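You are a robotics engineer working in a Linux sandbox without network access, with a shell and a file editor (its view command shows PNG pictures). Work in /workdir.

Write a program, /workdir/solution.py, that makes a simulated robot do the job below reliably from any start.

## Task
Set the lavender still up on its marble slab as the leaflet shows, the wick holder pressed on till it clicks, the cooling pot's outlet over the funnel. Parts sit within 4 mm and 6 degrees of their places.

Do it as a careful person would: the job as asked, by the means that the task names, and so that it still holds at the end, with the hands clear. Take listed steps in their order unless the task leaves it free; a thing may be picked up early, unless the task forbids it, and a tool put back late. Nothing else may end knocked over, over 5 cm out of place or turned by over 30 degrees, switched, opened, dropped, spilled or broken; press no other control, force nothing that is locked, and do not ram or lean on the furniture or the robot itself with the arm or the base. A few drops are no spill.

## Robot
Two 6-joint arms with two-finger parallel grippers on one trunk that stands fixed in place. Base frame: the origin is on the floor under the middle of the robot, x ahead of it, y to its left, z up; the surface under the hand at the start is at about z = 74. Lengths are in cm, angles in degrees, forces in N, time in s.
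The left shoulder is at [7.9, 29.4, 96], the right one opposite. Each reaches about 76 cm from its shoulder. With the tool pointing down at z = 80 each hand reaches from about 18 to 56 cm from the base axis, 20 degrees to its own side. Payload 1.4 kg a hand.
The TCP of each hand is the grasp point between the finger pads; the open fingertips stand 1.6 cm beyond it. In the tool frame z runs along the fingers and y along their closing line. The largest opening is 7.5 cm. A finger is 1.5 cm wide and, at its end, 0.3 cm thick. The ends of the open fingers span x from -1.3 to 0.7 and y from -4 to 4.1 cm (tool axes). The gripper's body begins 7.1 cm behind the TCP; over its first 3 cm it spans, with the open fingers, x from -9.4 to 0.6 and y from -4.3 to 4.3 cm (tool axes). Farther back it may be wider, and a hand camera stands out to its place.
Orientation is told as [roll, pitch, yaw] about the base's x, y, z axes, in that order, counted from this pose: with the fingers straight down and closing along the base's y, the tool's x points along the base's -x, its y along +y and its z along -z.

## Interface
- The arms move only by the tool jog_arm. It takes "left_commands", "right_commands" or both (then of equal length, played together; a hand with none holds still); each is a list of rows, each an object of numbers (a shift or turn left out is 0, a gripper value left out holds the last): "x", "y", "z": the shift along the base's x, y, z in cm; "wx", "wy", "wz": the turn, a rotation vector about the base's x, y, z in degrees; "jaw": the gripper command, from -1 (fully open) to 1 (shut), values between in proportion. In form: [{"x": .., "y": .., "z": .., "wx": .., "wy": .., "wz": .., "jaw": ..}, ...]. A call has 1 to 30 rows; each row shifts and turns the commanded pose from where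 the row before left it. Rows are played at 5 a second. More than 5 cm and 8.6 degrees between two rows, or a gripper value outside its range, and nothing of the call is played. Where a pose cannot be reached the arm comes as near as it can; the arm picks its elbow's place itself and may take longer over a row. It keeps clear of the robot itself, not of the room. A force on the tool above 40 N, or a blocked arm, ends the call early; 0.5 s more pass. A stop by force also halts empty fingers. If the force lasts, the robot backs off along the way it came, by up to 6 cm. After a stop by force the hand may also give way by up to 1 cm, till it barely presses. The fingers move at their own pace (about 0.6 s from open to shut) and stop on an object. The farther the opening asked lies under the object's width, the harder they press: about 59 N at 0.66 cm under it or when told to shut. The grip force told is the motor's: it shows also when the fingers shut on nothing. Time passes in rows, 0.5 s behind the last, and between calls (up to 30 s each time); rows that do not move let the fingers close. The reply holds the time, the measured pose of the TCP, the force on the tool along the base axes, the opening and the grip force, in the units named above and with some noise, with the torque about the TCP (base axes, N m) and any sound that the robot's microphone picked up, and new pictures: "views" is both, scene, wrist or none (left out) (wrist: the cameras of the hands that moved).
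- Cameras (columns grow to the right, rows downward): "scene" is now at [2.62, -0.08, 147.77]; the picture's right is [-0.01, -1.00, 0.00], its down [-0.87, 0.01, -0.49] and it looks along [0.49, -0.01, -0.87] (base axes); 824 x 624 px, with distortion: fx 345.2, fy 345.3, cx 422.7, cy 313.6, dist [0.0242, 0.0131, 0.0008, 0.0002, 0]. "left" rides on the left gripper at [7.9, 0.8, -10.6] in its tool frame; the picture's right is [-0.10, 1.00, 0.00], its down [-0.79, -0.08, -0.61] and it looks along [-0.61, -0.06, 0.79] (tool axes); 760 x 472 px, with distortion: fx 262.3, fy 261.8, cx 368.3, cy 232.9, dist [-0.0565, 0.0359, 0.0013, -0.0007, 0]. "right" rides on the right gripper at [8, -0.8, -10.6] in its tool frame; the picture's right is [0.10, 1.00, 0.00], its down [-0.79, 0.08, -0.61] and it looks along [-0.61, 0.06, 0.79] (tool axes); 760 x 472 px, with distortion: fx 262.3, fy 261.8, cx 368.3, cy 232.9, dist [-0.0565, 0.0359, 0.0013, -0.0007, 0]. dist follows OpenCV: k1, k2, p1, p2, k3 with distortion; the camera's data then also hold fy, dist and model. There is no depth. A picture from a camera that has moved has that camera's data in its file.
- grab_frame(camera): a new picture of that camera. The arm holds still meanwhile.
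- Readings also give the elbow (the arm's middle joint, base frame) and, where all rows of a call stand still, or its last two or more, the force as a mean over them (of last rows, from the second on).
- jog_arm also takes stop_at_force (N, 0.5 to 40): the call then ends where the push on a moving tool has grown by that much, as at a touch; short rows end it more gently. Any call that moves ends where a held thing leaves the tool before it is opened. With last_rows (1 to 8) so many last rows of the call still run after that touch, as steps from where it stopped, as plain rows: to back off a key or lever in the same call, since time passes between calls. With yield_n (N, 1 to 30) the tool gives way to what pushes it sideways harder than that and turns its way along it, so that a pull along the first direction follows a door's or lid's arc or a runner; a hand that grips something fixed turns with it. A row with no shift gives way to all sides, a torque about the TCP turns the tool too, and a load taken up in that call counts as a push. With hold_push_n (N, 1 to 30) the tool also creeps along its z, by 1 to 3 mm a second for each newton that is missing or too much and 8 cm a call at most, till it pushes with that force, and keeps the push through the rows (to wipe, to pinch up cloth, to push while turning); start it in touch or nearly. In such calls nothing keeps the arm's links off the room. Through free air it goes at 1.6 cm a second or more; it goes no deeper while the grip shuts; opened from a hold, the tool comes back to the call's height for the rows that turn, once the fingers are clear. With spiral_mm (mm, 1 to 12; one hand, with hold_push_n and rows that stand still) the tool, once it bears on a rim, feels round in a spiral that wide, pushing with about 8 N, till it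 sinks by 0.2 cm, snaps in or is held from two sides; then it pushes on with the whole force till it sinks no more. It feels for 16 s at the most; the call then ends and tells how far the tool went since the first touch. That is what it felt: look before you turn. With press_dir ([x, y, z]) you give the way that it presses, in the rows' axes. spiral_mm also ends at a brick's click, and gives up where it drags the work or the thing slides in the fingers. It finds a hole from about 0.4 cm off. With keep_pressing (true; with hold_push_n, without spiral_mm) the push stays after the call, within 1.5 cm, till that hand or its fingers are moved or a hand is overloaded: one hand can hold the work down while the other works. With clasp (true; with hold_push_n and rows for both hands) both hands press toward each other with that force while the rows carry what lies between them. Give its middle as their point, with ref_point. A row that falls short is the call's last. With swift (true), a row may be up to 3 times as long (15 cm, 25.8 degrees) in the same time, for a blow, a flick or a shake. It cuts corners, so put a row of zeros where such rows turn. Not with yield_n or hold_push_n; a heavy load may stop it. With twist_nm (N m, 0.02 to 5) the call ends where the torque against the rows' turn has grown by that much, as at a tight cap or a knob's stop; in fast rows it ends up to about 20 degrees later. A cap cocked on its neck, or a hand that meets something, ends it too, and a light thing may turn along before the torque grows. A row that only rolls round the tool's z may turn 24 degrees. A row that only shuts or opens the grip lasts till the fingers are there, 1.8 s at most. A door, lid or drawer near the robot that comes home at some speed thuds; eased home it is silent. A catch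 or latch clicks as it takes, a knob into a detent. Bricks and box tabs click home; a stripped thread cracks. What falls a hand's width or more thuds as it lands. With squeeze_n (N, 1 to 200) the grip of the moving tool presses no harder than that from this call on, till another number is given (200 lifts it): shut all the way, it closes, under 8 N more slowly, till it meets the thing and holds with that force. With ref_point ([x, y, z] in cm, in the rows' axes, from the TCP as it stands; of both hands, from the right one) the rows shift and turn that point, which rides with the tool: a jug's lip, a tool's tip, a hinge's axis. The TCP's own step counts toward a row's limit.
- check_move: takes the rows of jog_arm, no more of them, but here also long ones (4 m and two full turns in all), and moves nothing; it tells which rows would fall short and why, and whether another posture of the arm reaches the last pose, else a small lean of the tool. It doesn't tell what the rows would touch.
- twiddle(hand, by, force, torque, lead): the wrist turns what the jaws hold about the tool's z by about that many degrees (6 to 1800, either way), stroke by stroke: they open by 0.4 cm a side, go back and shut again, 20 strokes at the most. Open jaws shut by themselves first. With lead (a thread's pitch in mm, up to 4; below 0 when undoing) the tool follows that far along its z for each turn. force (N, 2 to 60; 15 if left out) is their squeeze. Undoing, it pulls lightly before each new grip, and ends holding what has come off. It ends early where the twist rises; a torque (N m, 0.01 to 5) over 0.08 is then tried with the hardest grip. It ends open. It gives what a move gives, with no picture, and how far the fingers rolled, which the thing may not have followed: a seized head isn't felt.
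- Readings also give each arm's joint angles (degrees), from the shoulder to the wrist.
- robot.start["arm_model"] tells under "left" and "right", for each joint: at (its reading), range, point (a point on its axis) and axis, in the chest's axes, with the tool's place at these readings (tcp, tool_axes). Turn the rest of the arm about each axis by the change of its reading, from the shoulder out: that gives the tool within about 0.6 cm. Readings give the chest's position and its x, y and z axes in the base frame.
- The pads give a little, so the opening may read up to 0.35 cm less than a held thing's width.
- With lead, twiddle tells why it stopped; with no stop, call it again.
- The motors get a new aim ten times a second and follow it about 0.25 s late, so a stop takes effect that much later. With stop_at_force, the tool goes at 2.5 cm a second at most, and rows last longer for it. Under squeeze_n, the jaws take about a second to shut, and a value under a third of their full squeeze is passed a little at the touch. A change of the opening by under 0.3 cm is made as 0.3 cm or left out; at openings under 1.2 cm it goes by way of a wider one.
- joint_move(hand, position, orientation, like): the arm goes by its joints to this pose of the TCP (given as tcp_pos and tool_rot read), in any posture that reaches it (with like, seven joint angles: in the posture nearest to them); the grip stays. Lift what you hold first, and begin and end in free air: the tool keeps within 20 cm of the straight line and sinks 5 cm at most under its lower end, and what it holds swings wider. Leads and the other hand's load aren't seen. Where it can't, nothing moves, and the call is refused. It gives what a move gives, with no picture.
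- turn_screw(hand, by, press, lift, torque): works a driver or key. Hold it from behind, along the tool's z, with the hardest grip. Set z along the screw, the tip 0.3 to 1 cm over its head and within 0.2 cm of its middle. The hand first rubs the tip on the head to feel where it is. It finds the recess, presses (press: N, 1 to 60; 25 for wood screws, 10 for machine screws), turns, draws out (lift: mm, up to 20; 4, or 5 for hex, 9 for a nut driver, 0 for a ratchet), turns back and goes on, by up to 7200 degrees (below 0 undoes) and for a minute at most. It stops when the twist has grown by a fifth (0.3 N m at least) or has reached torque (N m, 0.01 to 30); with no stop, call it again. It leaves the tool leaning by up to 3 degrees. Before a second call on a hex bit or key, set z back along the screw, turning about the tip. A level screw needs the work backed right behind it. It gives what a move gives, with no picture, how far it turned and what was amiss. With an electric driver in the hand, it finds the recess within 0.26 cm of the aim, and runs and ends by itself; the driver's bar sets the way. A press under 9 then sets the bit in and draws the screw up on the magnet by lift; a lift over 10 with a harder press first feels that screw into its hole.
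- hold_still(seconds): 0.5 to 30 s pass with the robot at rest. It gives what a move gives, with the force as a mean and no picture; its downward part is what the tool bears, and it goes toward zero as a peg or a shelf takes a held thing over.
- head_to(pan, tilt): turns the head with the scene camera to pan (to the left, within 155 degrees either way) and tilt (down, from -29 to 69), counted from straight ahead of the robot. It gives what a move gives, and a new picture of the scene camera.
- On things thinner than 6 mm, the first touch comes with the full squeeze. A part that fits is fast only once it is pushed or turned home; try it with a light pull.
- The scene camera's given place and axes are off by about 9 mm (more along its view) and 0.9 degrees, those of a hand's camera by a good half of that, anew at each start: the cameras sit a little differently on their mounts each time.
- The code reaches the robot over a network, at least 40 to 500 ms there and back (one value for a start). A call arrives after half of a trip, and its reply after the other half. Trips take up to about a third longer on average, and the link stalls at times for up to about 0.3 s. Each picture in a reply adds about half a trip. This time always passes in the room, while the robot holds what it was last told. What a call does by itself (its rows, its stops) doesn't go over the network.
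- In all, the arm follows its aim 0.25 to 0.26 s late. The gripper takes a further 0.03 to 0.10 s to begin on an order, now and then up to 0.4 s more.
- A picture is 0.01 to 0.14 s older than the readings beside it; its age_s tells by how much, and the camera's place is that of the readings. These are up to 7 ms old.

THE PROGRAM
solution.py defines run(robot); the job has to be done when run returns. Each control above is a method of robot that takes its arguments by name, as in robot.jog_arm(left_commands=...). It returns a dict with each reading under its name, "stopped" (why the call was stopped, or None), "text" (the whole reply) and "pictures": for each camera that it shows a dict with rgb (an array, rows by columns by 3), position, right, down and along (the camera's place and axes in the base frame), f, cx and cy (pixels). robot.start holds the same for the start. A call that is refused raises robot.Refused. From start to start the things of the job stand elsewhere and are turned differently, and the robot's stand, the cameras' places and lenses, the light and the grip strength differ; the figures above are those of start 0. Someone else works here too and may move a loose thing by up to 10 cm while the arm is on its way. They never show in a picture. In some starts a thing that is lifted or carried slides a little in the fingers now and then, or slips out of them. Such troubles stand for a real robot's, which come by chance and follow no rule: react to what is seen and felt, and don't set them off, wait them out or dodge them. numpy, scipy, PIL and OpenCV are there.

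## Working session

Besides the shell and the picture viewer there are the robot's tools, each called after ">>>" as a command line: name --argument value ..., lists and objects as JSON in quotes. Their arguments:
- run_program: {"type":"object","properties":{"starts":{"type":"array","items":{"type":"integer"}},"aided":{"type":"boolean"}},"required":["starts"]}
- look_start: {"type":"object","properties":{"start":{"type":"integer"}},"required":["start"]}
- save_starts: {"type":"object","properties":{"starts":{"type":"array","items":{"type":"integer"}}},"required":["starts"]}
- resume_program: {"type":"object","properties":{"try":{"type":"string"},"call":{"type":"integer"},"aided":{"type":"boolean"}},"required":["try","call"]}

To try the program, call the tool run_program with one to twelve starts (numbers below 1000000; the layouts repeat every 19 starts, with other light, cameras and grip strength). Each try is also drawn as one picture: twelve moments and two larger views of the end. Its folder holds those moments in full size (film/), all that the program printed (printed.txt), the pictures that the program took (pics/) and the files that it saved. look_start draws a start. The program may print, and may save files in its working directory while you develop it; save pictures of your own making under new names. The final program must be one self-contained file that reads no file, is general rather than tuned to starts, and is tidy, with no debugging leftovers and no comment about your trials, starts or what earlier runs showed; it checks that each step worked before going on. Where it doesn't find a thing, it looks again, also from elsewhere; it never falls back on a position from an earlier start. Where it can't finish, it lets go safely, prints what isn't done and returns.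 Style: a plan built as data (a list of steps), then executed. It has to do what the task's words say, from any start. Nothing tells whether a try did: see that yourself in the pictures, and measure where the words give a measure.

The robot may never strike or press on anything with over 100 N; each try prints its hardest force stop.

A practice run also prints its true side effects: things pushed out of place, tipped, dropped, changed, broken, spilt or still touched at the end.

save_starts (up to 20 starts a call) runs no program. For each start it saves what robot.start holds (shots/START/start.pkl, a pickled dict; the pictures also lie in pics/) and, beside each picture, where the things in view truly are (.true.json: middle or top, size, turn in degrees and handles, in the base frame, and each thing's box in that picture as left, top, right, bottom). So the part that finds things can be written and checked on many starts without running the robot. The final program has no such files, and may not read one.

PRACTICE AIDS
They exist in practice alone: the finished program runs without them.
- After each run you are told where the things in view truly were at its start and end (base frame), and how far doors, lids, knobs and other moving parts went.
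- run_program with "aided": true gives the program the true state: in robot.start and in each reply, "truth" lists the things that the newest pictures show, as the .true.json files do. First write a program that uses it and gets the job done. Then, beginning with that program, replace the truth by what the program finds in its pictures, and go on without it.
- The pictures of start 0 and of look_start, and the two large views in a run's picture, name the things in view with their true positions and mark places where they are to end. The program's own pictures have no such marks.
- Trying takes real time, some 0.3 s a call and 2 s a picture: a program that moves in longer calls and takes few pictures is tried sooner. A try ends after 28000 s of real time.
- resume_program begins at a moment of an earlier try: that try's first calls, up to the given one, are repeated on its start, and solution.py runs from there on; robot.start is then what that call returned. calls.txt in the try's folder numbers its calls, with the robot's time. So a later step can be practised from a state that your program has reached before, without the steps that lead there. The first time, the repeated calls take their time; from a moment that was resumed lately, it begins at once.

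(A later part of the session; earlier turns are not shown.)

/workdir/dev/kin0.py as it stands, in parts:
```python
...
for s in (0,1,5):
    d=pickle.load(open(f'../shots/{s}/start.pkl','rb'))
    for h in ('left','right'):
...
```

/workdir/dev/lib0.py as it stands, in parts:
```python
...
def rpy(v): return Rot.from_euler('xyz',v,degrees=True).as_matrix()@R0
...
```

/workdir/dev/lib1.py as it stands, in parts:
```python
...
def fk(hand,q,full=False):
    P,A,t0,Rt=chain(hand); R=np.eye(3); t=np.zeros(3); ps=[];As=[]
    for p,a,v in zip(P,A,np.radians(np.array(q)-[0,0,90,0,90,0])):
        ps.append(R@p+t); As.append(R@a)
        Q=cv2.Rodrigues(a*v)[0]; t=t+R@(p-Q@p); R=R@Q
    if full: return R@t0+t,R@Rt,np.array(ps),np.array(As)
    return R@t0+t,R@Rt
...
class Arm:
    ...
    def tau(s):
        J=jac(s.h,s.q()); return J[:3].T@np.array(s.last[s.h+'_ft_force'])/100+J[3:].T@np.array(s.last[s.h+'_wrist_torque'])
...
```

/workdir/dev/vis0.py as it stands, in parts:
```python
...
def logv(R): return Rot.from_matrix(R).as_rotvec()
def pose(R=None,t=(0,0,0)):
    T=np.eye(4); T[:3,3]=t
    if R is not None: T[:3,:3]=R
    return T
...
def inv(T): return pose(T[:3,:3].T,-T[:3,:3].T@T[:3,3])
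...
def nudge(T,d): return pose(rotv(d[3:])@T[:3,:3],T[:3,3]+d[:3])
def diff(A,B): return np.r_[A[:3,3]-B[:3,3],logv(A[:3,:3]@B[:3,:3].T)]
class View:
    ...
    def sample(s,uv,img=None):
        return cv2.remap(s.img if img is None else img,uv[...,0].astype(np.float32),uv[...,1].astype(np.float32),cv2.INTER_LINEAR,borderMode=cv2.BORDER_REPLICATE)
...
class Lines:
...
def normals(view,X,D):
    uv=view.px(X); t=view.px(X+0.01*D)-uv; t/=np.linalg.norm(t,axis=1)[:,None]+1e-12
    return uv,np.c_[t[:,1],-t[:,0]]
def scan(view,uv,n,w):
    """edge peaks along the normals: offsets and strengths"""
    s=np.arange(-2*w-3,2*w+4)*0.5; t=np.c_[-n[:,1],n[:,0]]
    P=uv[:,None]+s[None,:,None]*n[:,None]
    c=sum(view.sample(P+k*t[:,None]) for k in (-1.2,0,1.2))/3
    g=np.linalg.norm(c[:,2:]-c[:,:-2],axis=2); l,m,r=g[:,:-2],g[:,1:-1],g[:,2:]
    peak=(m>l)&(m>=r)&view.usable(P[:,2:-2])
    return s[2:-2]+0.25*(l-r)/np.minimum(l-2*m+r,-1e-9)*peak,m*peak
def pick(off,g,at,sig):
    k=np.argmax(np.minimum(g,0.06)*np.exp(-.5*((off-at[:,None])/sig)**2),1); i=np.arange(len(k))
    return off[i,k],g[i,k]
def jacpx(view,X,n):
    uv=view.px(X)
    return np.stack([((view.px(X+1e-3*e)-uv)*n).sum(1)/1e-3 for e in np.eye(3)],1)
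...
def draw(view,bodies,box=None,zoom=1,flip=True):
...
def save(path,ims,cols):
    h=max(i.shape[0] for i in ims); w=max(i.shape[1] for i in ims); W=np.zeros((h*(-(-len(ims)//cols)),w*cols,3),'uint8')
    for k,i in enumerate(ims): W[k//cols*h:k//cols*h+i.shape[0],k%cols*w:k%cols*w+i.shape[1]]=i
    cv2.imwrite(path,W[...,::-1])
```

```bash
cd /workdir/dev; export OMP_NUM_THREADS=1 OPENBLAS_NUM_THREADS=1; cat > t.py <<'E'
from lib1 import *
for r in (0,3,10):
    L=pickle.load(open(f'../runs/006_start{r}/log.pkl','rb'))
    for h in ('left','right'):
        E=[e for e in L[1] if e[0]==h]
        d=np.array([e[3]-e[4] for e in E]); tau=np.array([e[5] for e in E])
        k=[np.polyfit(tau[:,j],d[:,j],1) for j in range(6)]
        print(r,h,'deg/Nm',np.array([a[0] for a in k]),'off',np.array([a[1] for a in k]),'res',np.array([np.std(d[:,j]-np.polyval(k[j],tau[:,j])) for j in range(6)]))
        print('     +',np.array([np.mean(d[d[:,j]>0.1,j]) for j in range(6)]),' -',np.array([np.mean(d[d[:,j]<-0.1,j]) for j in range(6)]))
E
python t.py; python - <<'E'
import pickle
s=pickle.load(open('/workdir/shots/0/start.pkl','rb'))
print(s.keys()); print(s['text'][:1500])
E
```

```text
0 left deg/Nm [-0.3   1.87 -0.65  0.67 -2.86 -0.94] off [-0.12 -0.36 -0.29 -0.03  0.23 -0.07] res [0.27 0.87 0.44 0.65 0.79 0.72]
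     + [0.3  1.44 0.79 1.21 0.8  0.59]  - [-0.31 -1.63 -1.44 -0.85 -0.9  -0.85]
0 right deg/Nm [-0.35  2.16 -0.6   0.58 -4.14 -0.55] off [-0.02 -0.81 -0.2   0.19  0.2   0.05] res [0.33 0.61 0.48 0.73 1.04 0.78]
     + [0.35 1.54 0.84 1.18 1.15 0.77]  - [-0.33 -1.89 -1.42 -0.95 -1.09 -0.75]
3 left deg/Nm [-0.58  2.08 -0.69  0.61  4.5  -1.16] off [-0.03 -0.44 -0.24  0.07  0.38 -0.  ] res [0.3  0.88 0.34 0.78 0.94 0.94]
     + [0.29 1.63 0.88 1.3  1.03 0.89]  - [-0.45 -2.   -1.62 -1.08 -1.07 -1.02]
3 right deg/Nm [-0.11  1.37 -0.5   0.48 -1.68 -2.45] off [-0.07 -0.48 -0.18  0.08  0.04 -0.21] res [0.24 0.86 0.4  0.76 0.97 0.82]
     + [0.25 1.49 0.81 1.17 0.9  0.9 ]  - [-0.26 -1.75 -1.41 -0.94 -1.05 -0.98]
10 left deg/Nm [-0.17  1.56 -0.4   0.66 -0.8  -1.99] off [-0.06 -0.83 -0.15 -0.23 -0.22  0.05] res [0.24 0.95 0.62 0.81 0.92 0.75]
     + [0.23 1.49 0.64 1.34 0.89 0.73]  - [-0.3  -1.95 -1.3  -1.33 -0.97 -0.85]
10 right deg/Nm [-0.35  1.47 -0.7   0.66 -1.3  -1.91] off [-0.01 -0.39 -0.04 -0.16 -0.05  0.03] res [0.32 1.39 0.53 0.66 0.81 0.61]
     + [0.35 1.44 0.87 0.88 0.79 0.58]  - [-0.33 -1.83 -1.29 -1.01 -0.83 -0.79]
dict_keys(['stopped', 'text', 'time', 'left_tcp_pos', 'left_tool_rot', 'left_ft_force', 'left_wrist_torque', 'left_gripper_width', 'left_grasp_force', 'left_joint angles', 'left_elbow', 'right_tcp_pos', 'right_tool_rot', 'right_ft_force', 'right_wrist_torque', 'right_gripper_width', 'right_grasp_force', 'right_joint angles', 'right_elbow', 'chest position', 'chest axes', 'head pan, tilt', 'pictures', 'arm_model'])
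time: 0.0
left_tcp_pos: [34.46, 19.11, 95.64]
left_tool_rot: [-1.1, -0.4, -0.5]
left_ft_force: [0.7, 1.3, -0.9]
left_wrist_torque: [-0.02, -0.05, 0.01]
left_gripper_width: 7.5
left_grasp_force: 0.1
left_joint angles: [17.9, 15.8, 0.0, 91.9, 71.7, 89.1, 17.5]
left_elbow: [14.7, 27.19, 121.4]
right_tcp_pos: [26.25, -45.83, 101.5]
right_tool_rot: [0.2, 0.8, -0.8]
right_ft_force: [0.0, 0.0, 0.6]
right_wrist_torque: [0.02, -0.01, 0.02]
right_gripper_width: 7.5
right_grasp_force: 0.1
right_joint angles: [-32.6, 5.7, 0.0, 90.7, 84.3, 90.2, -31.8]
right_elbow: [9.9, -32.51, 122.29]
chest position: [0.01, 0.01, 96.0]
chest axes: [[1.0, -0.0004, 0.0], [0.0004, 1.0, 0.0], [0.0, 0.0, 1.0]]
head pan, tilt: [-0.6, 60.6]
```

```bash
cd /workdir/dev; export OMP_NUM_THREADS=1 OPENBLAS_NUM_THREADS=1; cat > t.py <<'E'
from vis0 import *
from lib1 import *
T,out=pickle.load(open('../runs/007_start0/log.pkl','rb'))
ims=[]
for k in (0,2):
    qc,last,pic=out['jawleft'][k]
    im=(255*np.clip(pic['rgb']/120,0,1)**.6).astype('uint8')[180:472,100:640]
    im=cv2.resize(im,None,fx=3,fy=3,interpolation=cv2.INTER_CUBIC)
    for u in range(100,640,50): cv2.putText(im,str(u),((u-100)*3,12),0,.45,(255,0,0),1); cv2.line(im,((u-100)*3+1,14),((u-100)*3+1,24),(255,0,0))
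    for v in range(200,472,25): cv2.putText(im,'- '+str(v),(0,(v-180)*3+5),0,.45,(255,0,0),1)
    ims.append(im)
save('../pics/a.png',ims,1)
E
python t.py
```

```text
(no output)
```

View /workdir/pics/a.png

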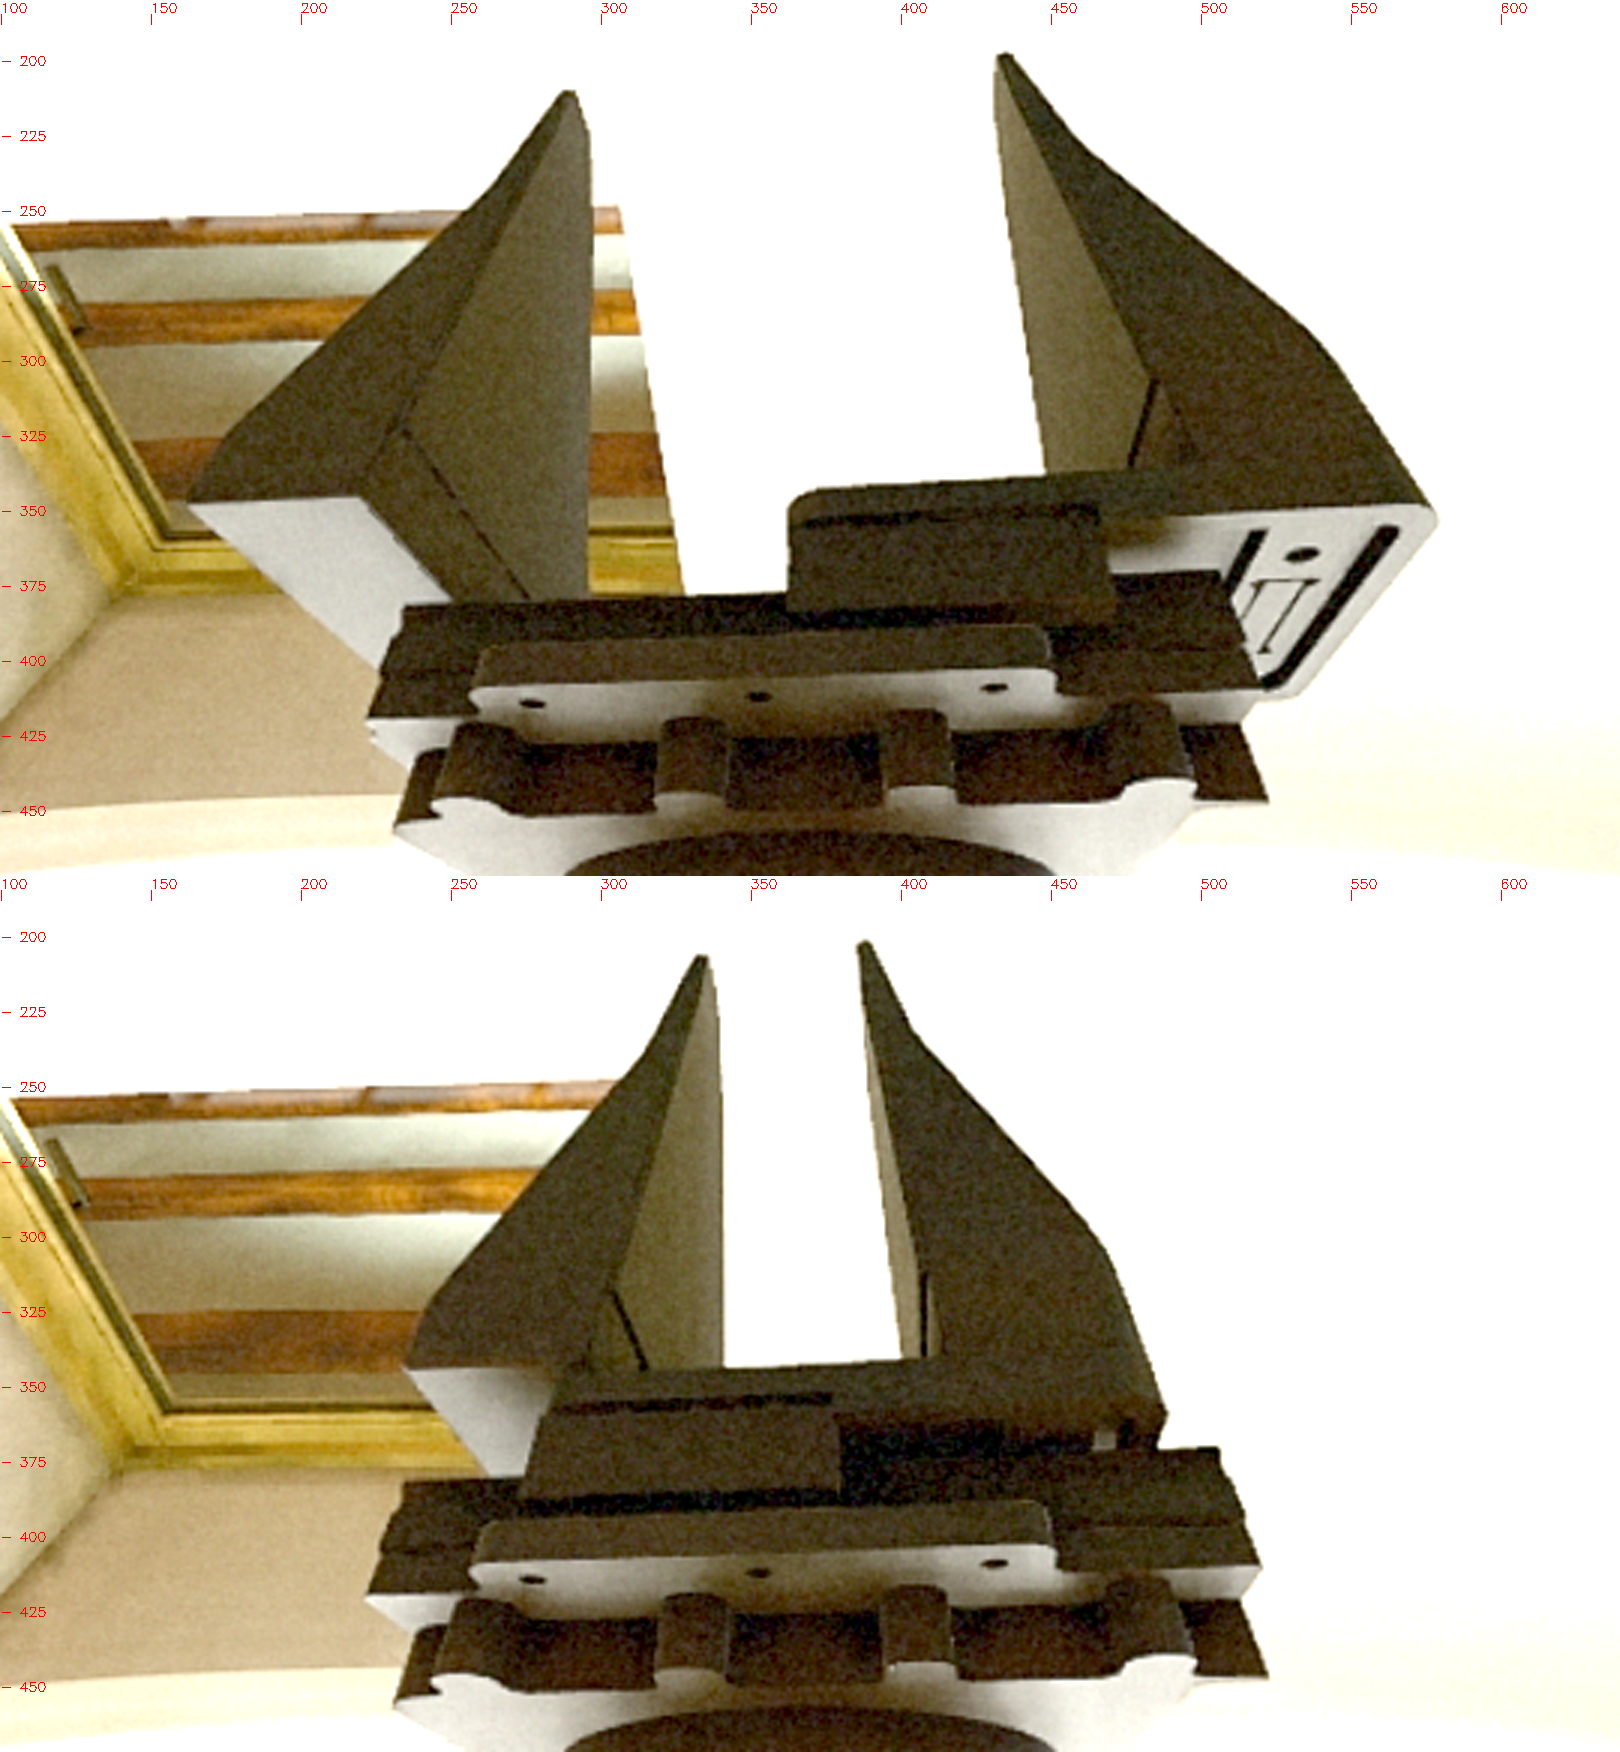

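```bash
cd /workdir/dev; export OMP_NUM_THREADS=1 OPENBLAS_NUM_THREADS=1; cat > fing.py <<'E'
from vis0 import *
from lib1 import *
from scipy.optimize import least_squares
items=[]  # (key, view, width)
T,out=pickle.load(open('../runs/007_start0/log.pkl','rb'))
NOM={}
for s in range(19):
    st=pickle.load(open(f'../shots/{s}/start.pkl','rb'))
    for h in ('left','right'):
        v=View(st['pictures'][h]); M=inv(pose(rpy(st[h+'_tool_rot']),st[h+'_tcp_pos']))@v.T; NOM.setdefault(h,[]).append(M)
        items.append(((s,h),v,7.5))
for h in NOM:
    A=np.array(NOM[h]); print(h,A[:,:3,3].mean(0).round(3),A[:,:3,3].std(0)); R=Rot.from_matrix(A[:,:3,:3]).mean(); print(R.as_rotvec().round(4).tolist(),A[:,:3,3].mean(0).round(3).tolist(),(Rot.from_matrix(A[:,:3,:3])*R.inv()).magnitude().max()); NOM[h]=pose(R.as_matrix(),A[:,:3,3].mean(0))
for h in ('left','right'):
    for qc,last,pic in out['jaw'+h][:3]: items.append(((0,h),View(pic),last[h+'_gripper_width'])); print(last[h+'_gripper_width'])
keys=sorted({i[0] for i in items}); mount={k:np.zeros(6) for k in keys}
P=np.array([[-5.5,0,-3.8],[-1.3,0,0.5],[-.35,0,1.55],[-.2,.25,1.55],[.75,.3,.9],[.8,.75,-1.2],[.8,2.2,-4.0]])
P0=P.copy()
def pts(P,w):
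    X=[];D=[];B=[]
    for sg in (1,-1):
        Q=P*[1,sg,1]+[0,sg*w/2,0]
        for j in range(len(P)-1):
            m=max(3,int(np.linalg.norm(P0[j+1]-P0[j])/.2)); u=(np.arange(m)+.5)/m
            X.append(Q[j]+u[:,None]*(Q[j+1]-Q[j])); D.append(np.tile(Q[j+1]-Q[j],(m,1))); b=np.zeros((m,len(P))); b[:,j]=1-u; b[:,j+1]=u; B.append(np.c_[b,np.full(m,sg)])
    return np.vstack(X),np.vstack(D),np.vstack(B)
ms=np.array([.3,.3,.3,.006,.006,.006])
for it,sg in enumerate([12,8,6,4,3,2,1.5,1,1,.8,.8,.8,.8]):
    n=len(P)*3; N=n+6*len(keys); H=np.zeros((N,N)); b=np.zeros(N); res=[]
    ps=np.full((len(P),3),.4 if it>3 else 1e-3); ps[:3,1]=min(.02,ps[0,0]); ps=ps.ravel()
    H[:n,:n]=np.diag(1/ps**2); b[:n]=(P0-P).ravel()/ps**2
    for i,k in enumerate(keys): s=slice(n+6*i,n+6*i+6); H[s,s]=np.diag(1/ms**2); b[s]=-mount[k]/ms**2
    for k,v,w in items:
        v.T=nudge(NOM[k[1]],mount[k]); X,D,B=pts(P,w); uv,nn=normals(v,X,D); nn*=B[:,-1:]
        off,g=scan(v,uv,nn,int(2*sg+1))
        Pp=uv[:,None]+off[...,None]*nn[:,None]; lum=lambda d:v.sample(Pp+d*nn[:,None]).mean(2)
        dark=np.percentile(v.img[380:470,300:440].mean(2),60)
        a,c=lum(-2),lum(2); 
        if it==0 and k==keys[0]: print('pol',np.mean(np.sign(v.sample((uv+8*nn)[None])-v.sample((uv-8*nn)[None]))))
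        g=g*(np.minimum(a,c)<dark+.1)*(c>a)
        r,st=pick(off,g,np.zeros(len(X)),sg); G=jacpx(v,X,nn); wt=np.minimum(st/.08,1)**2/(1+(r/(sg*.7))**2)**2*.25
        J=np.zeros((len(X),N)); J[:,:n]=(B[:,:-1,None]*(G*np.c_[np.ones(len(G)),B[:,-1],np.ones(len(G))])[:,None]).reshape(len(X),-1)
        i=keys.index(k); J[:,n+6*i:n+6*i+6]=-np.c_[G,np.cross(X-v.T[:3,3],G)]
        H+=(J.T*wt)@J; b+=(J.T*wt)@r; res.append((np.sqrt((wt*r*r).sum()/wt.sum()),np.mean((abs(r)<1)&(st>.03))))
    d=np.linalg.solve(H,b); P=P+d[:n].reshape(-1,3)
    for i,k in enumerate(keys): mount[k]+=d[n+6*i:n+6*i+6]
    print(sg,np.mean(res,0),np.min(res,0)[1])
print(P, np.sqrt(np.diag(np.linalg.inv(H)))[:n+6])
M=np.array(list(mount.values()))*[1,1,1,57,57,57]; print(M.mean(0),M.std(0)); print({k:(mount[k]*[1,1,1,57,57,57]).round(2).tolist() for k in keys if k[0] in(0,3,10)})
ims=[]
for k,v,w in items[:2]+items[-4:]:
    v.T=nudge(NOM[k[1]],mount[k]); L=Lines([(a*[1,s,1]+[0,s*w/2,0],b*[1,s,1]+[0,s*w/2,0]) for s in (1,-1) for a,b in zip(P,P[1:])])
    ims.append(draw(v,[([L],pose())],(180,180,560,340),2.3,False))
save('../pics/a.png',ims,2)
E
python fing.py
```

```text
left [  7.95   0.78 -10.59] [0.05 0.05 0.02]
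[-0.4964, -0.5471, 1.6018] [7.951, 0.776, -10.593] 0.0038300794847120987
right [  7.97  -0.76 -10.57] [0.13 0.11 0.04]
[-0.5333, -0.4837, 1.4157] [7.973, -0.762, -10.575] 0.003160662562286166
7.5
5.3
2.6
7.5
5.3
2.6
pol 0.7
pol 0.66190475
pol 0.6666667
pol 0.47142857
12 [5.05 0.09] 0.0
8 [2.49 0.22] 0.05
6 [1.76 0.29] 0.15
4 [1.32 0.31] 0.15
3 [1.12 0.31] 0.1357142857142857
2 [0.45 0.7 ] 0.32142857142857145
1.5 [0.29 0.74] 0.35
1 [0.24 0.75] 0.3357142857142857
1 [0.25 0.75] 0.3
0.8 [0.23 0.74] 0.32142857142857145
0.8 [0.23 0.74] 0.37142857142857144
0.8 [0.23 0.73] 0.35
0.8 [0.23 0.72] 0.2857142857142857
[[-4.72  0.02 -4.29]
 [-1.46 -0.01  0.43]
 [-0.49 -0.    1.46]
 [-0.26  0.41  1.43]
 [ 0.67  0.27  0.95]
 [ 0.68  0.67 -1.31]
 [ 0.64  1.9  -4.13]] [0.23 0.02 0.34 0.16 0.02 0.21 0.09 0.02 0.1  0.29 0.13 0.33 0.09 0.05 0.2  0.07 0.04 0.09 0.08 0.17 0.37 0.07 0.06 0.08 0.   0.   0.  ]
[-0.    0.05  0.01 -0.03  0.   -0.  ] [0.42 0.28 0.38 0.11 0.09 0.08]
{(0, 'left'): [-0.14, 0.35, 0.09, 0.06, -0.16, -0.05], (0, 'right'): [-0.49, -0.03, 0.52, 0.16, 0.13, -0.04], (3, 'left'): [0.24, 0.58, -0.35, -0.17, -0.03, -0.07], (3, 'right'): [0.47, -0.33, 0.11, 0.04, 0.11, 0.05], (10, 'left'): [0.18, 0.0, -0.03, 0.05, 0.05, -0.0], (10, 'right'): [-0.2, 0.39, -0.2, -0.11, -0.1, -0.09]}
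```

```bash
cd /workdir/dev; export OMP_NUM_THREADS=1 OPENBLAS_NUM_THREADS=1; cat > t.py <<'E'
from vis0 import *
from lib1 import *
for r in (0,3,10):
    L=pickle.load(open(f'../runs/006_start{r}/log.pkl','rb')); st=pickle.load(open(f'../shots/{r}/start.pkl','rb'))
    for h in ('left','right'):
        A=np.array([inv(pose(rpy(e[2][h+'_tool_rot']),e[2][h+'_tcp_pos']))@View(e[1]).T for e in L[1] if e[0]==h])
        M=inv(pose(rpy(st[h+'_tool_rot']),st[h+'_tcp_pos']))@View(st['pictures'][h]).T
        print(r,h,A[:,:3,3].mean(0),A[:,:3,3].std(0),M[:3,3],Rot.from_matrix(A[:,:3,:3]).mean().as_rotvec().round(4).tolist(),logv(M[:3,:3]).round(4).tolist())
E
python t.py
```

```text
0 left [  7.93   0.82 -10.58] [0.03 0.03 0.02] [  7.9    0.78 -10.59] [-0.4961, -0.549, 1.6022] [-0.4953, -0.5481, 1.6032]
0 right [  7.99  -0.65 -10.59] [0.09 0.06 0.04] [  8.07  -0.65 -10.58] [-0.5323, -0.4844, 1.4162] [-0.5332, -0.485, 1.4162]
3 left [  7.93   0.74 -10.58] [0.04 0.04 0.02] [  7.96   0.68 -10.62] [-0.4973, -0.5478, 1.6018] [-0.4976, -0.5481, 1.601]
3 right [  7.84  -0.78 -10.53] [0.04 0.1  0.03] [  7.83  -0.67 -10.57] [-0.533, -0.4846, 1.4152] [-0.5337, -0.486, 1.4151]
10 left [  8.01   0.74 -10.62] [0.02 0.04 0.02] [  8.02   0.8  -10.59] [-0.4956, -0.5467, 1.6021] [-0.4973, -0.5456, 1.6027]
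10 right [  7.98  -0.92 -10.57] [0.11 0.06 0.05] [  7.82  -0.91 -10.55] [-0.5342, -0.4837, 1.416] [-0.5341, -0.4837, 1.4165]
```

View /workdir/pics/a.png

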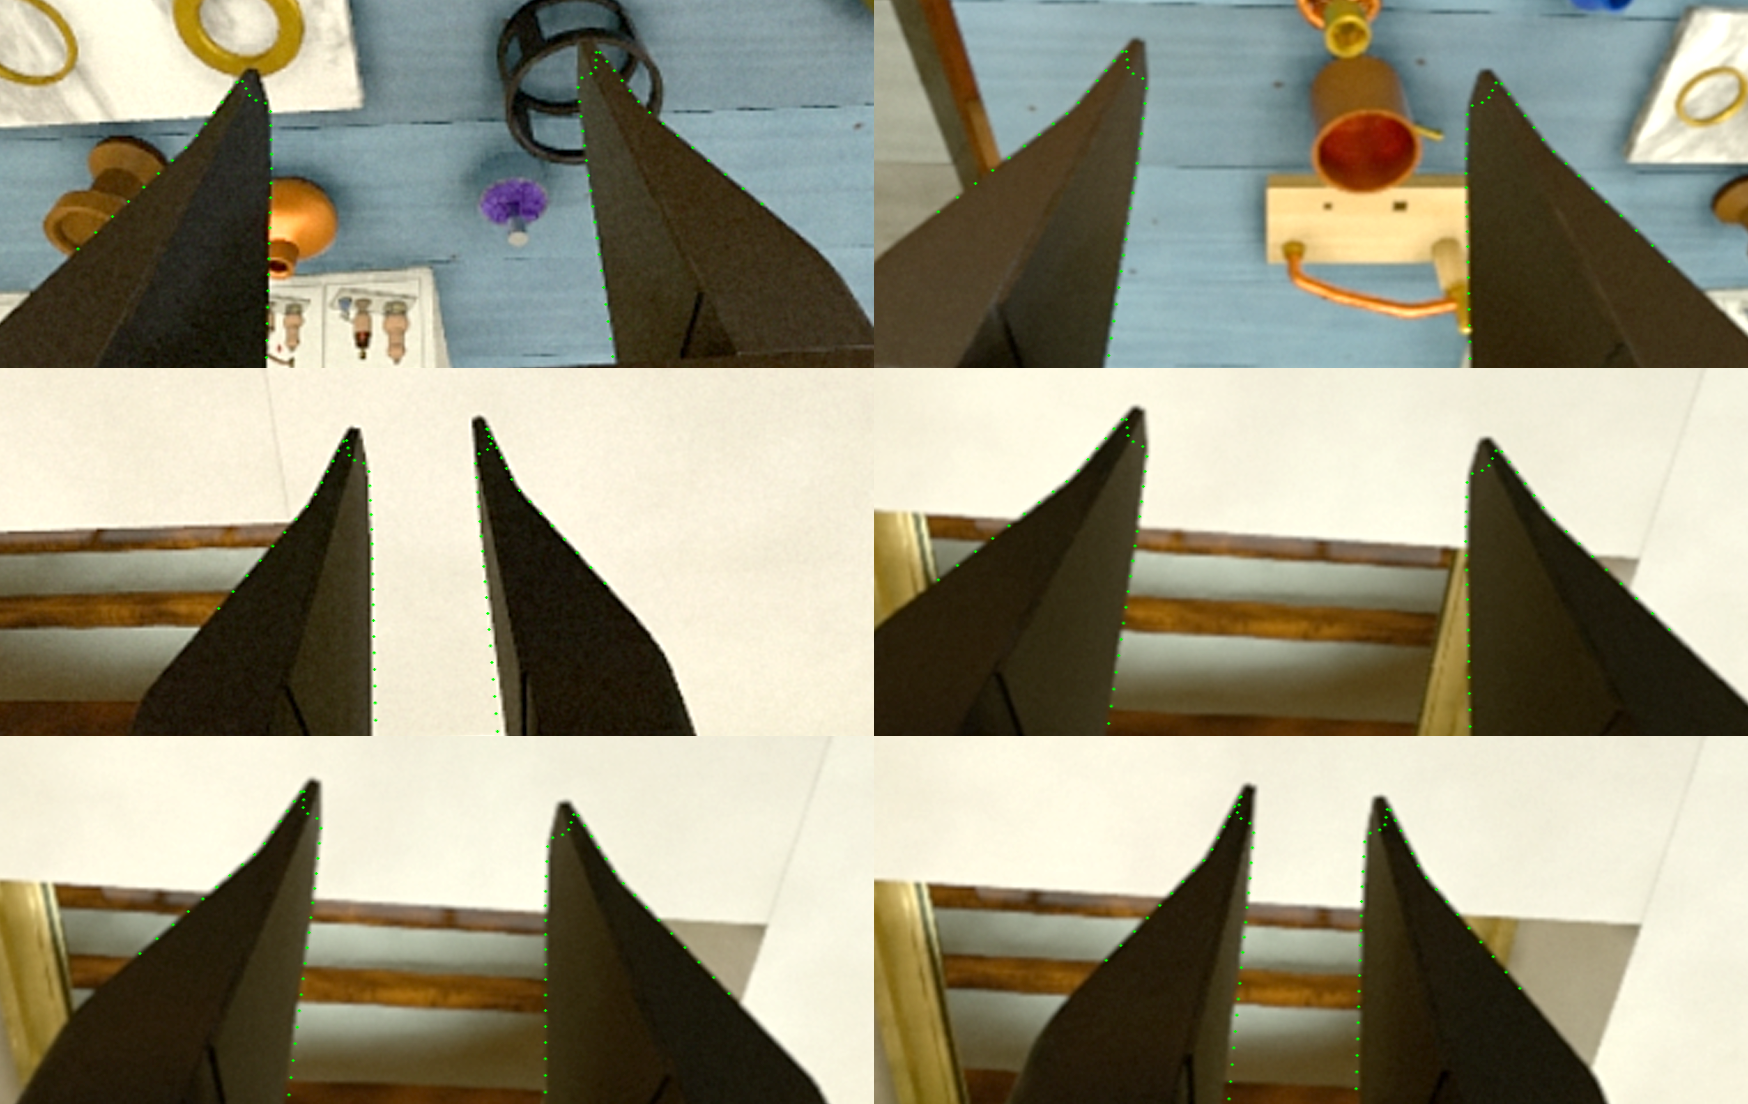

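```bash
cd /workdir/dev; export OMP_NUM_THREADS=1 OPENBLAS_NUM_THREADS=1; cat > t.py <<'E'
from vis0 import *
from lib1 import *
np.set_printoptions(precision=3)
for r in (0,3,10):
    L=pickle.load(open(f'../runs/006_start{r}/log.pkl','rb'))
    for h in ('left','right'):
        E=[e for e in L[1] if e[0]==h]
        F=[pose(*fk(h,np.delete(e[2][h+'_joint angles'],2))[::-1]) for e in E]
        Tt=[pose(rpy(e[2][h+'_tool_rot']),e[2][h+'_tcp_pos']) for e in E]; C=[View(e[1]).T for e in E]
        a=np.array([diff(t,f) for t,f in zip(Tt,F)]); M=np.array([inv(f)@c for f,c in zip(F,C)])
        M0=pose(Rot.from_matrix(M[:,:3,:3]).mean().as_matrix(),[7.95,.77*(1 if h=='left' else -1),-10.58])
        b=np.array([diff(c@inv(M0),f) for c,f in zip(C,F)]); c=np.array([diff(c@inv(M0),t) for c,t in zip(C,Tt)])
        print(r,h,'tcp-fk',a.mean(0)[:3],a.std(0)[:3],'cam-fk',b.mean(0)[:3],b.std(0)[:3],'cam-tcp',c.mean(0)[:3],c.std(0)[:3])
E
python t.py; sed -i 's/^P=np.array.*/P=np.array([[-4.72,0,-4.29],[-1.4,0,0.45],[-.4,0,1.5],[.55,0,1.6],[.6,.25,1.6],[.68,.67,-1.31],[.64,1.9,-4.13]])/; s/ps\[:3,1\]/ps[:4,1]/' fing.py; python fing.py | tail -14
```

```text
0 left tcp-fk [ 0.001 -0.002  0.01 ] [0.02  0.022 0.028] cam-fk [0.061 0.002 0.018] [0.027 0.027 0.03 ] cam-tcp [0.06  0.005 0.008] [0.018 0.019 0.018]
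0 right tcp-fk [ 0.001 -0.003  0.001] [0.026 0.025 0.027] cam-fk [-0.124  0.11  -0.003] [0.029 0.027 0.025] cam-tcp [-0.125  0.113 -0.004] [0.014 0.02  0.019]
3 left tcp-fk [ 0.006  0.001 -0.008] [0.027 0.017 0.029] cam-fk [-0.009 -0.052  0.002] [0.023 0.025 0.031] cam-tcp [-0.015 -0.053  0.01 ] [0.023 0.02  0.016]
3 right tcp-fk [-0.001  0.008 -0.005] [0.023 0.022 0.028] cam-fk [ 0.133  0.1   -0.013] [0.028 0.024 0.027] cam-tcp [ 0.134  0.092 -0.008] [0.02  0.015 0.019]
10 left tcp-fk [ 0.004 -0.001  0.01 ] [0.026 0.025 0.03 ] cam-fk [-0.077  0.034  0.012] [0.03  0.024 0.043] cam-tcp [-0.082  0.036  0.002] [0.013 0.017 0.022]
10 right tcp-fk [-0.006 -0.008 -0.004] [0.016 0.027 0.026] cam-fk [ 0.115 -0.16  -0.012] [0.017 0.027 0.029] cam-tcp [ 0.121 -0.152 -0.008] [0.016 0.021 0.018]
1 [0.23 0.87] 0.4647887323943662
0.8 [0.22 0.87] 0.4647887323943662
0.8 [0.22 0.86] 0.4647887323943662
0.8 [0.22 0.85] 0.47183098591549294
0.8 [0.23 0.85] 0.47183098591549294
[[-4.68  0.02 -4.28]
 [-1.52 -0.    0.37]
 [-0.44 -0.01  1.48]
 [ 0.56 -0.    1.45]
 [ 0.64  0.21  1.38]
 [ 0.67  0.68 -1.33]
 [ 0.65  1.88 -4.14]] [0.23 0.02 0.34 0.15 0.02 0.2  0.1  0.02 0.09 0.07 0.02 0.09 0.08 0.03 0.11 0.07 0.03 0.09 0.08 0.17 0.37 0.06 0.06 0.08 0.   0.   0.  ]
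[ 0.    0.04  0.01 -0.04  0.    0.  ] [0.44 0.29 0.44 0.13 0.1  0.1 ]
{(0, 'left'): [-0.17, 0.34, 0.09, 0.02, -0.08, -0.04], (0, 'right'): [-0.52, -0.04, 0.51, 0.17, 0.22, -0.07], (3, 'left'): [0.25, 0.59, -0.44, -0.24, -0.06, -0.03], (3, 'right'): [0.47, -0.33, 0.08, 0.02, 0.09, 0.07], (10, 'left'): [0.17, 0.0, -0.05, 0.03, 0.05, 0.02], (10, 'right'): [-0.21, 0.39, -0.22, -0.07, -0.13, -0.11]}
```

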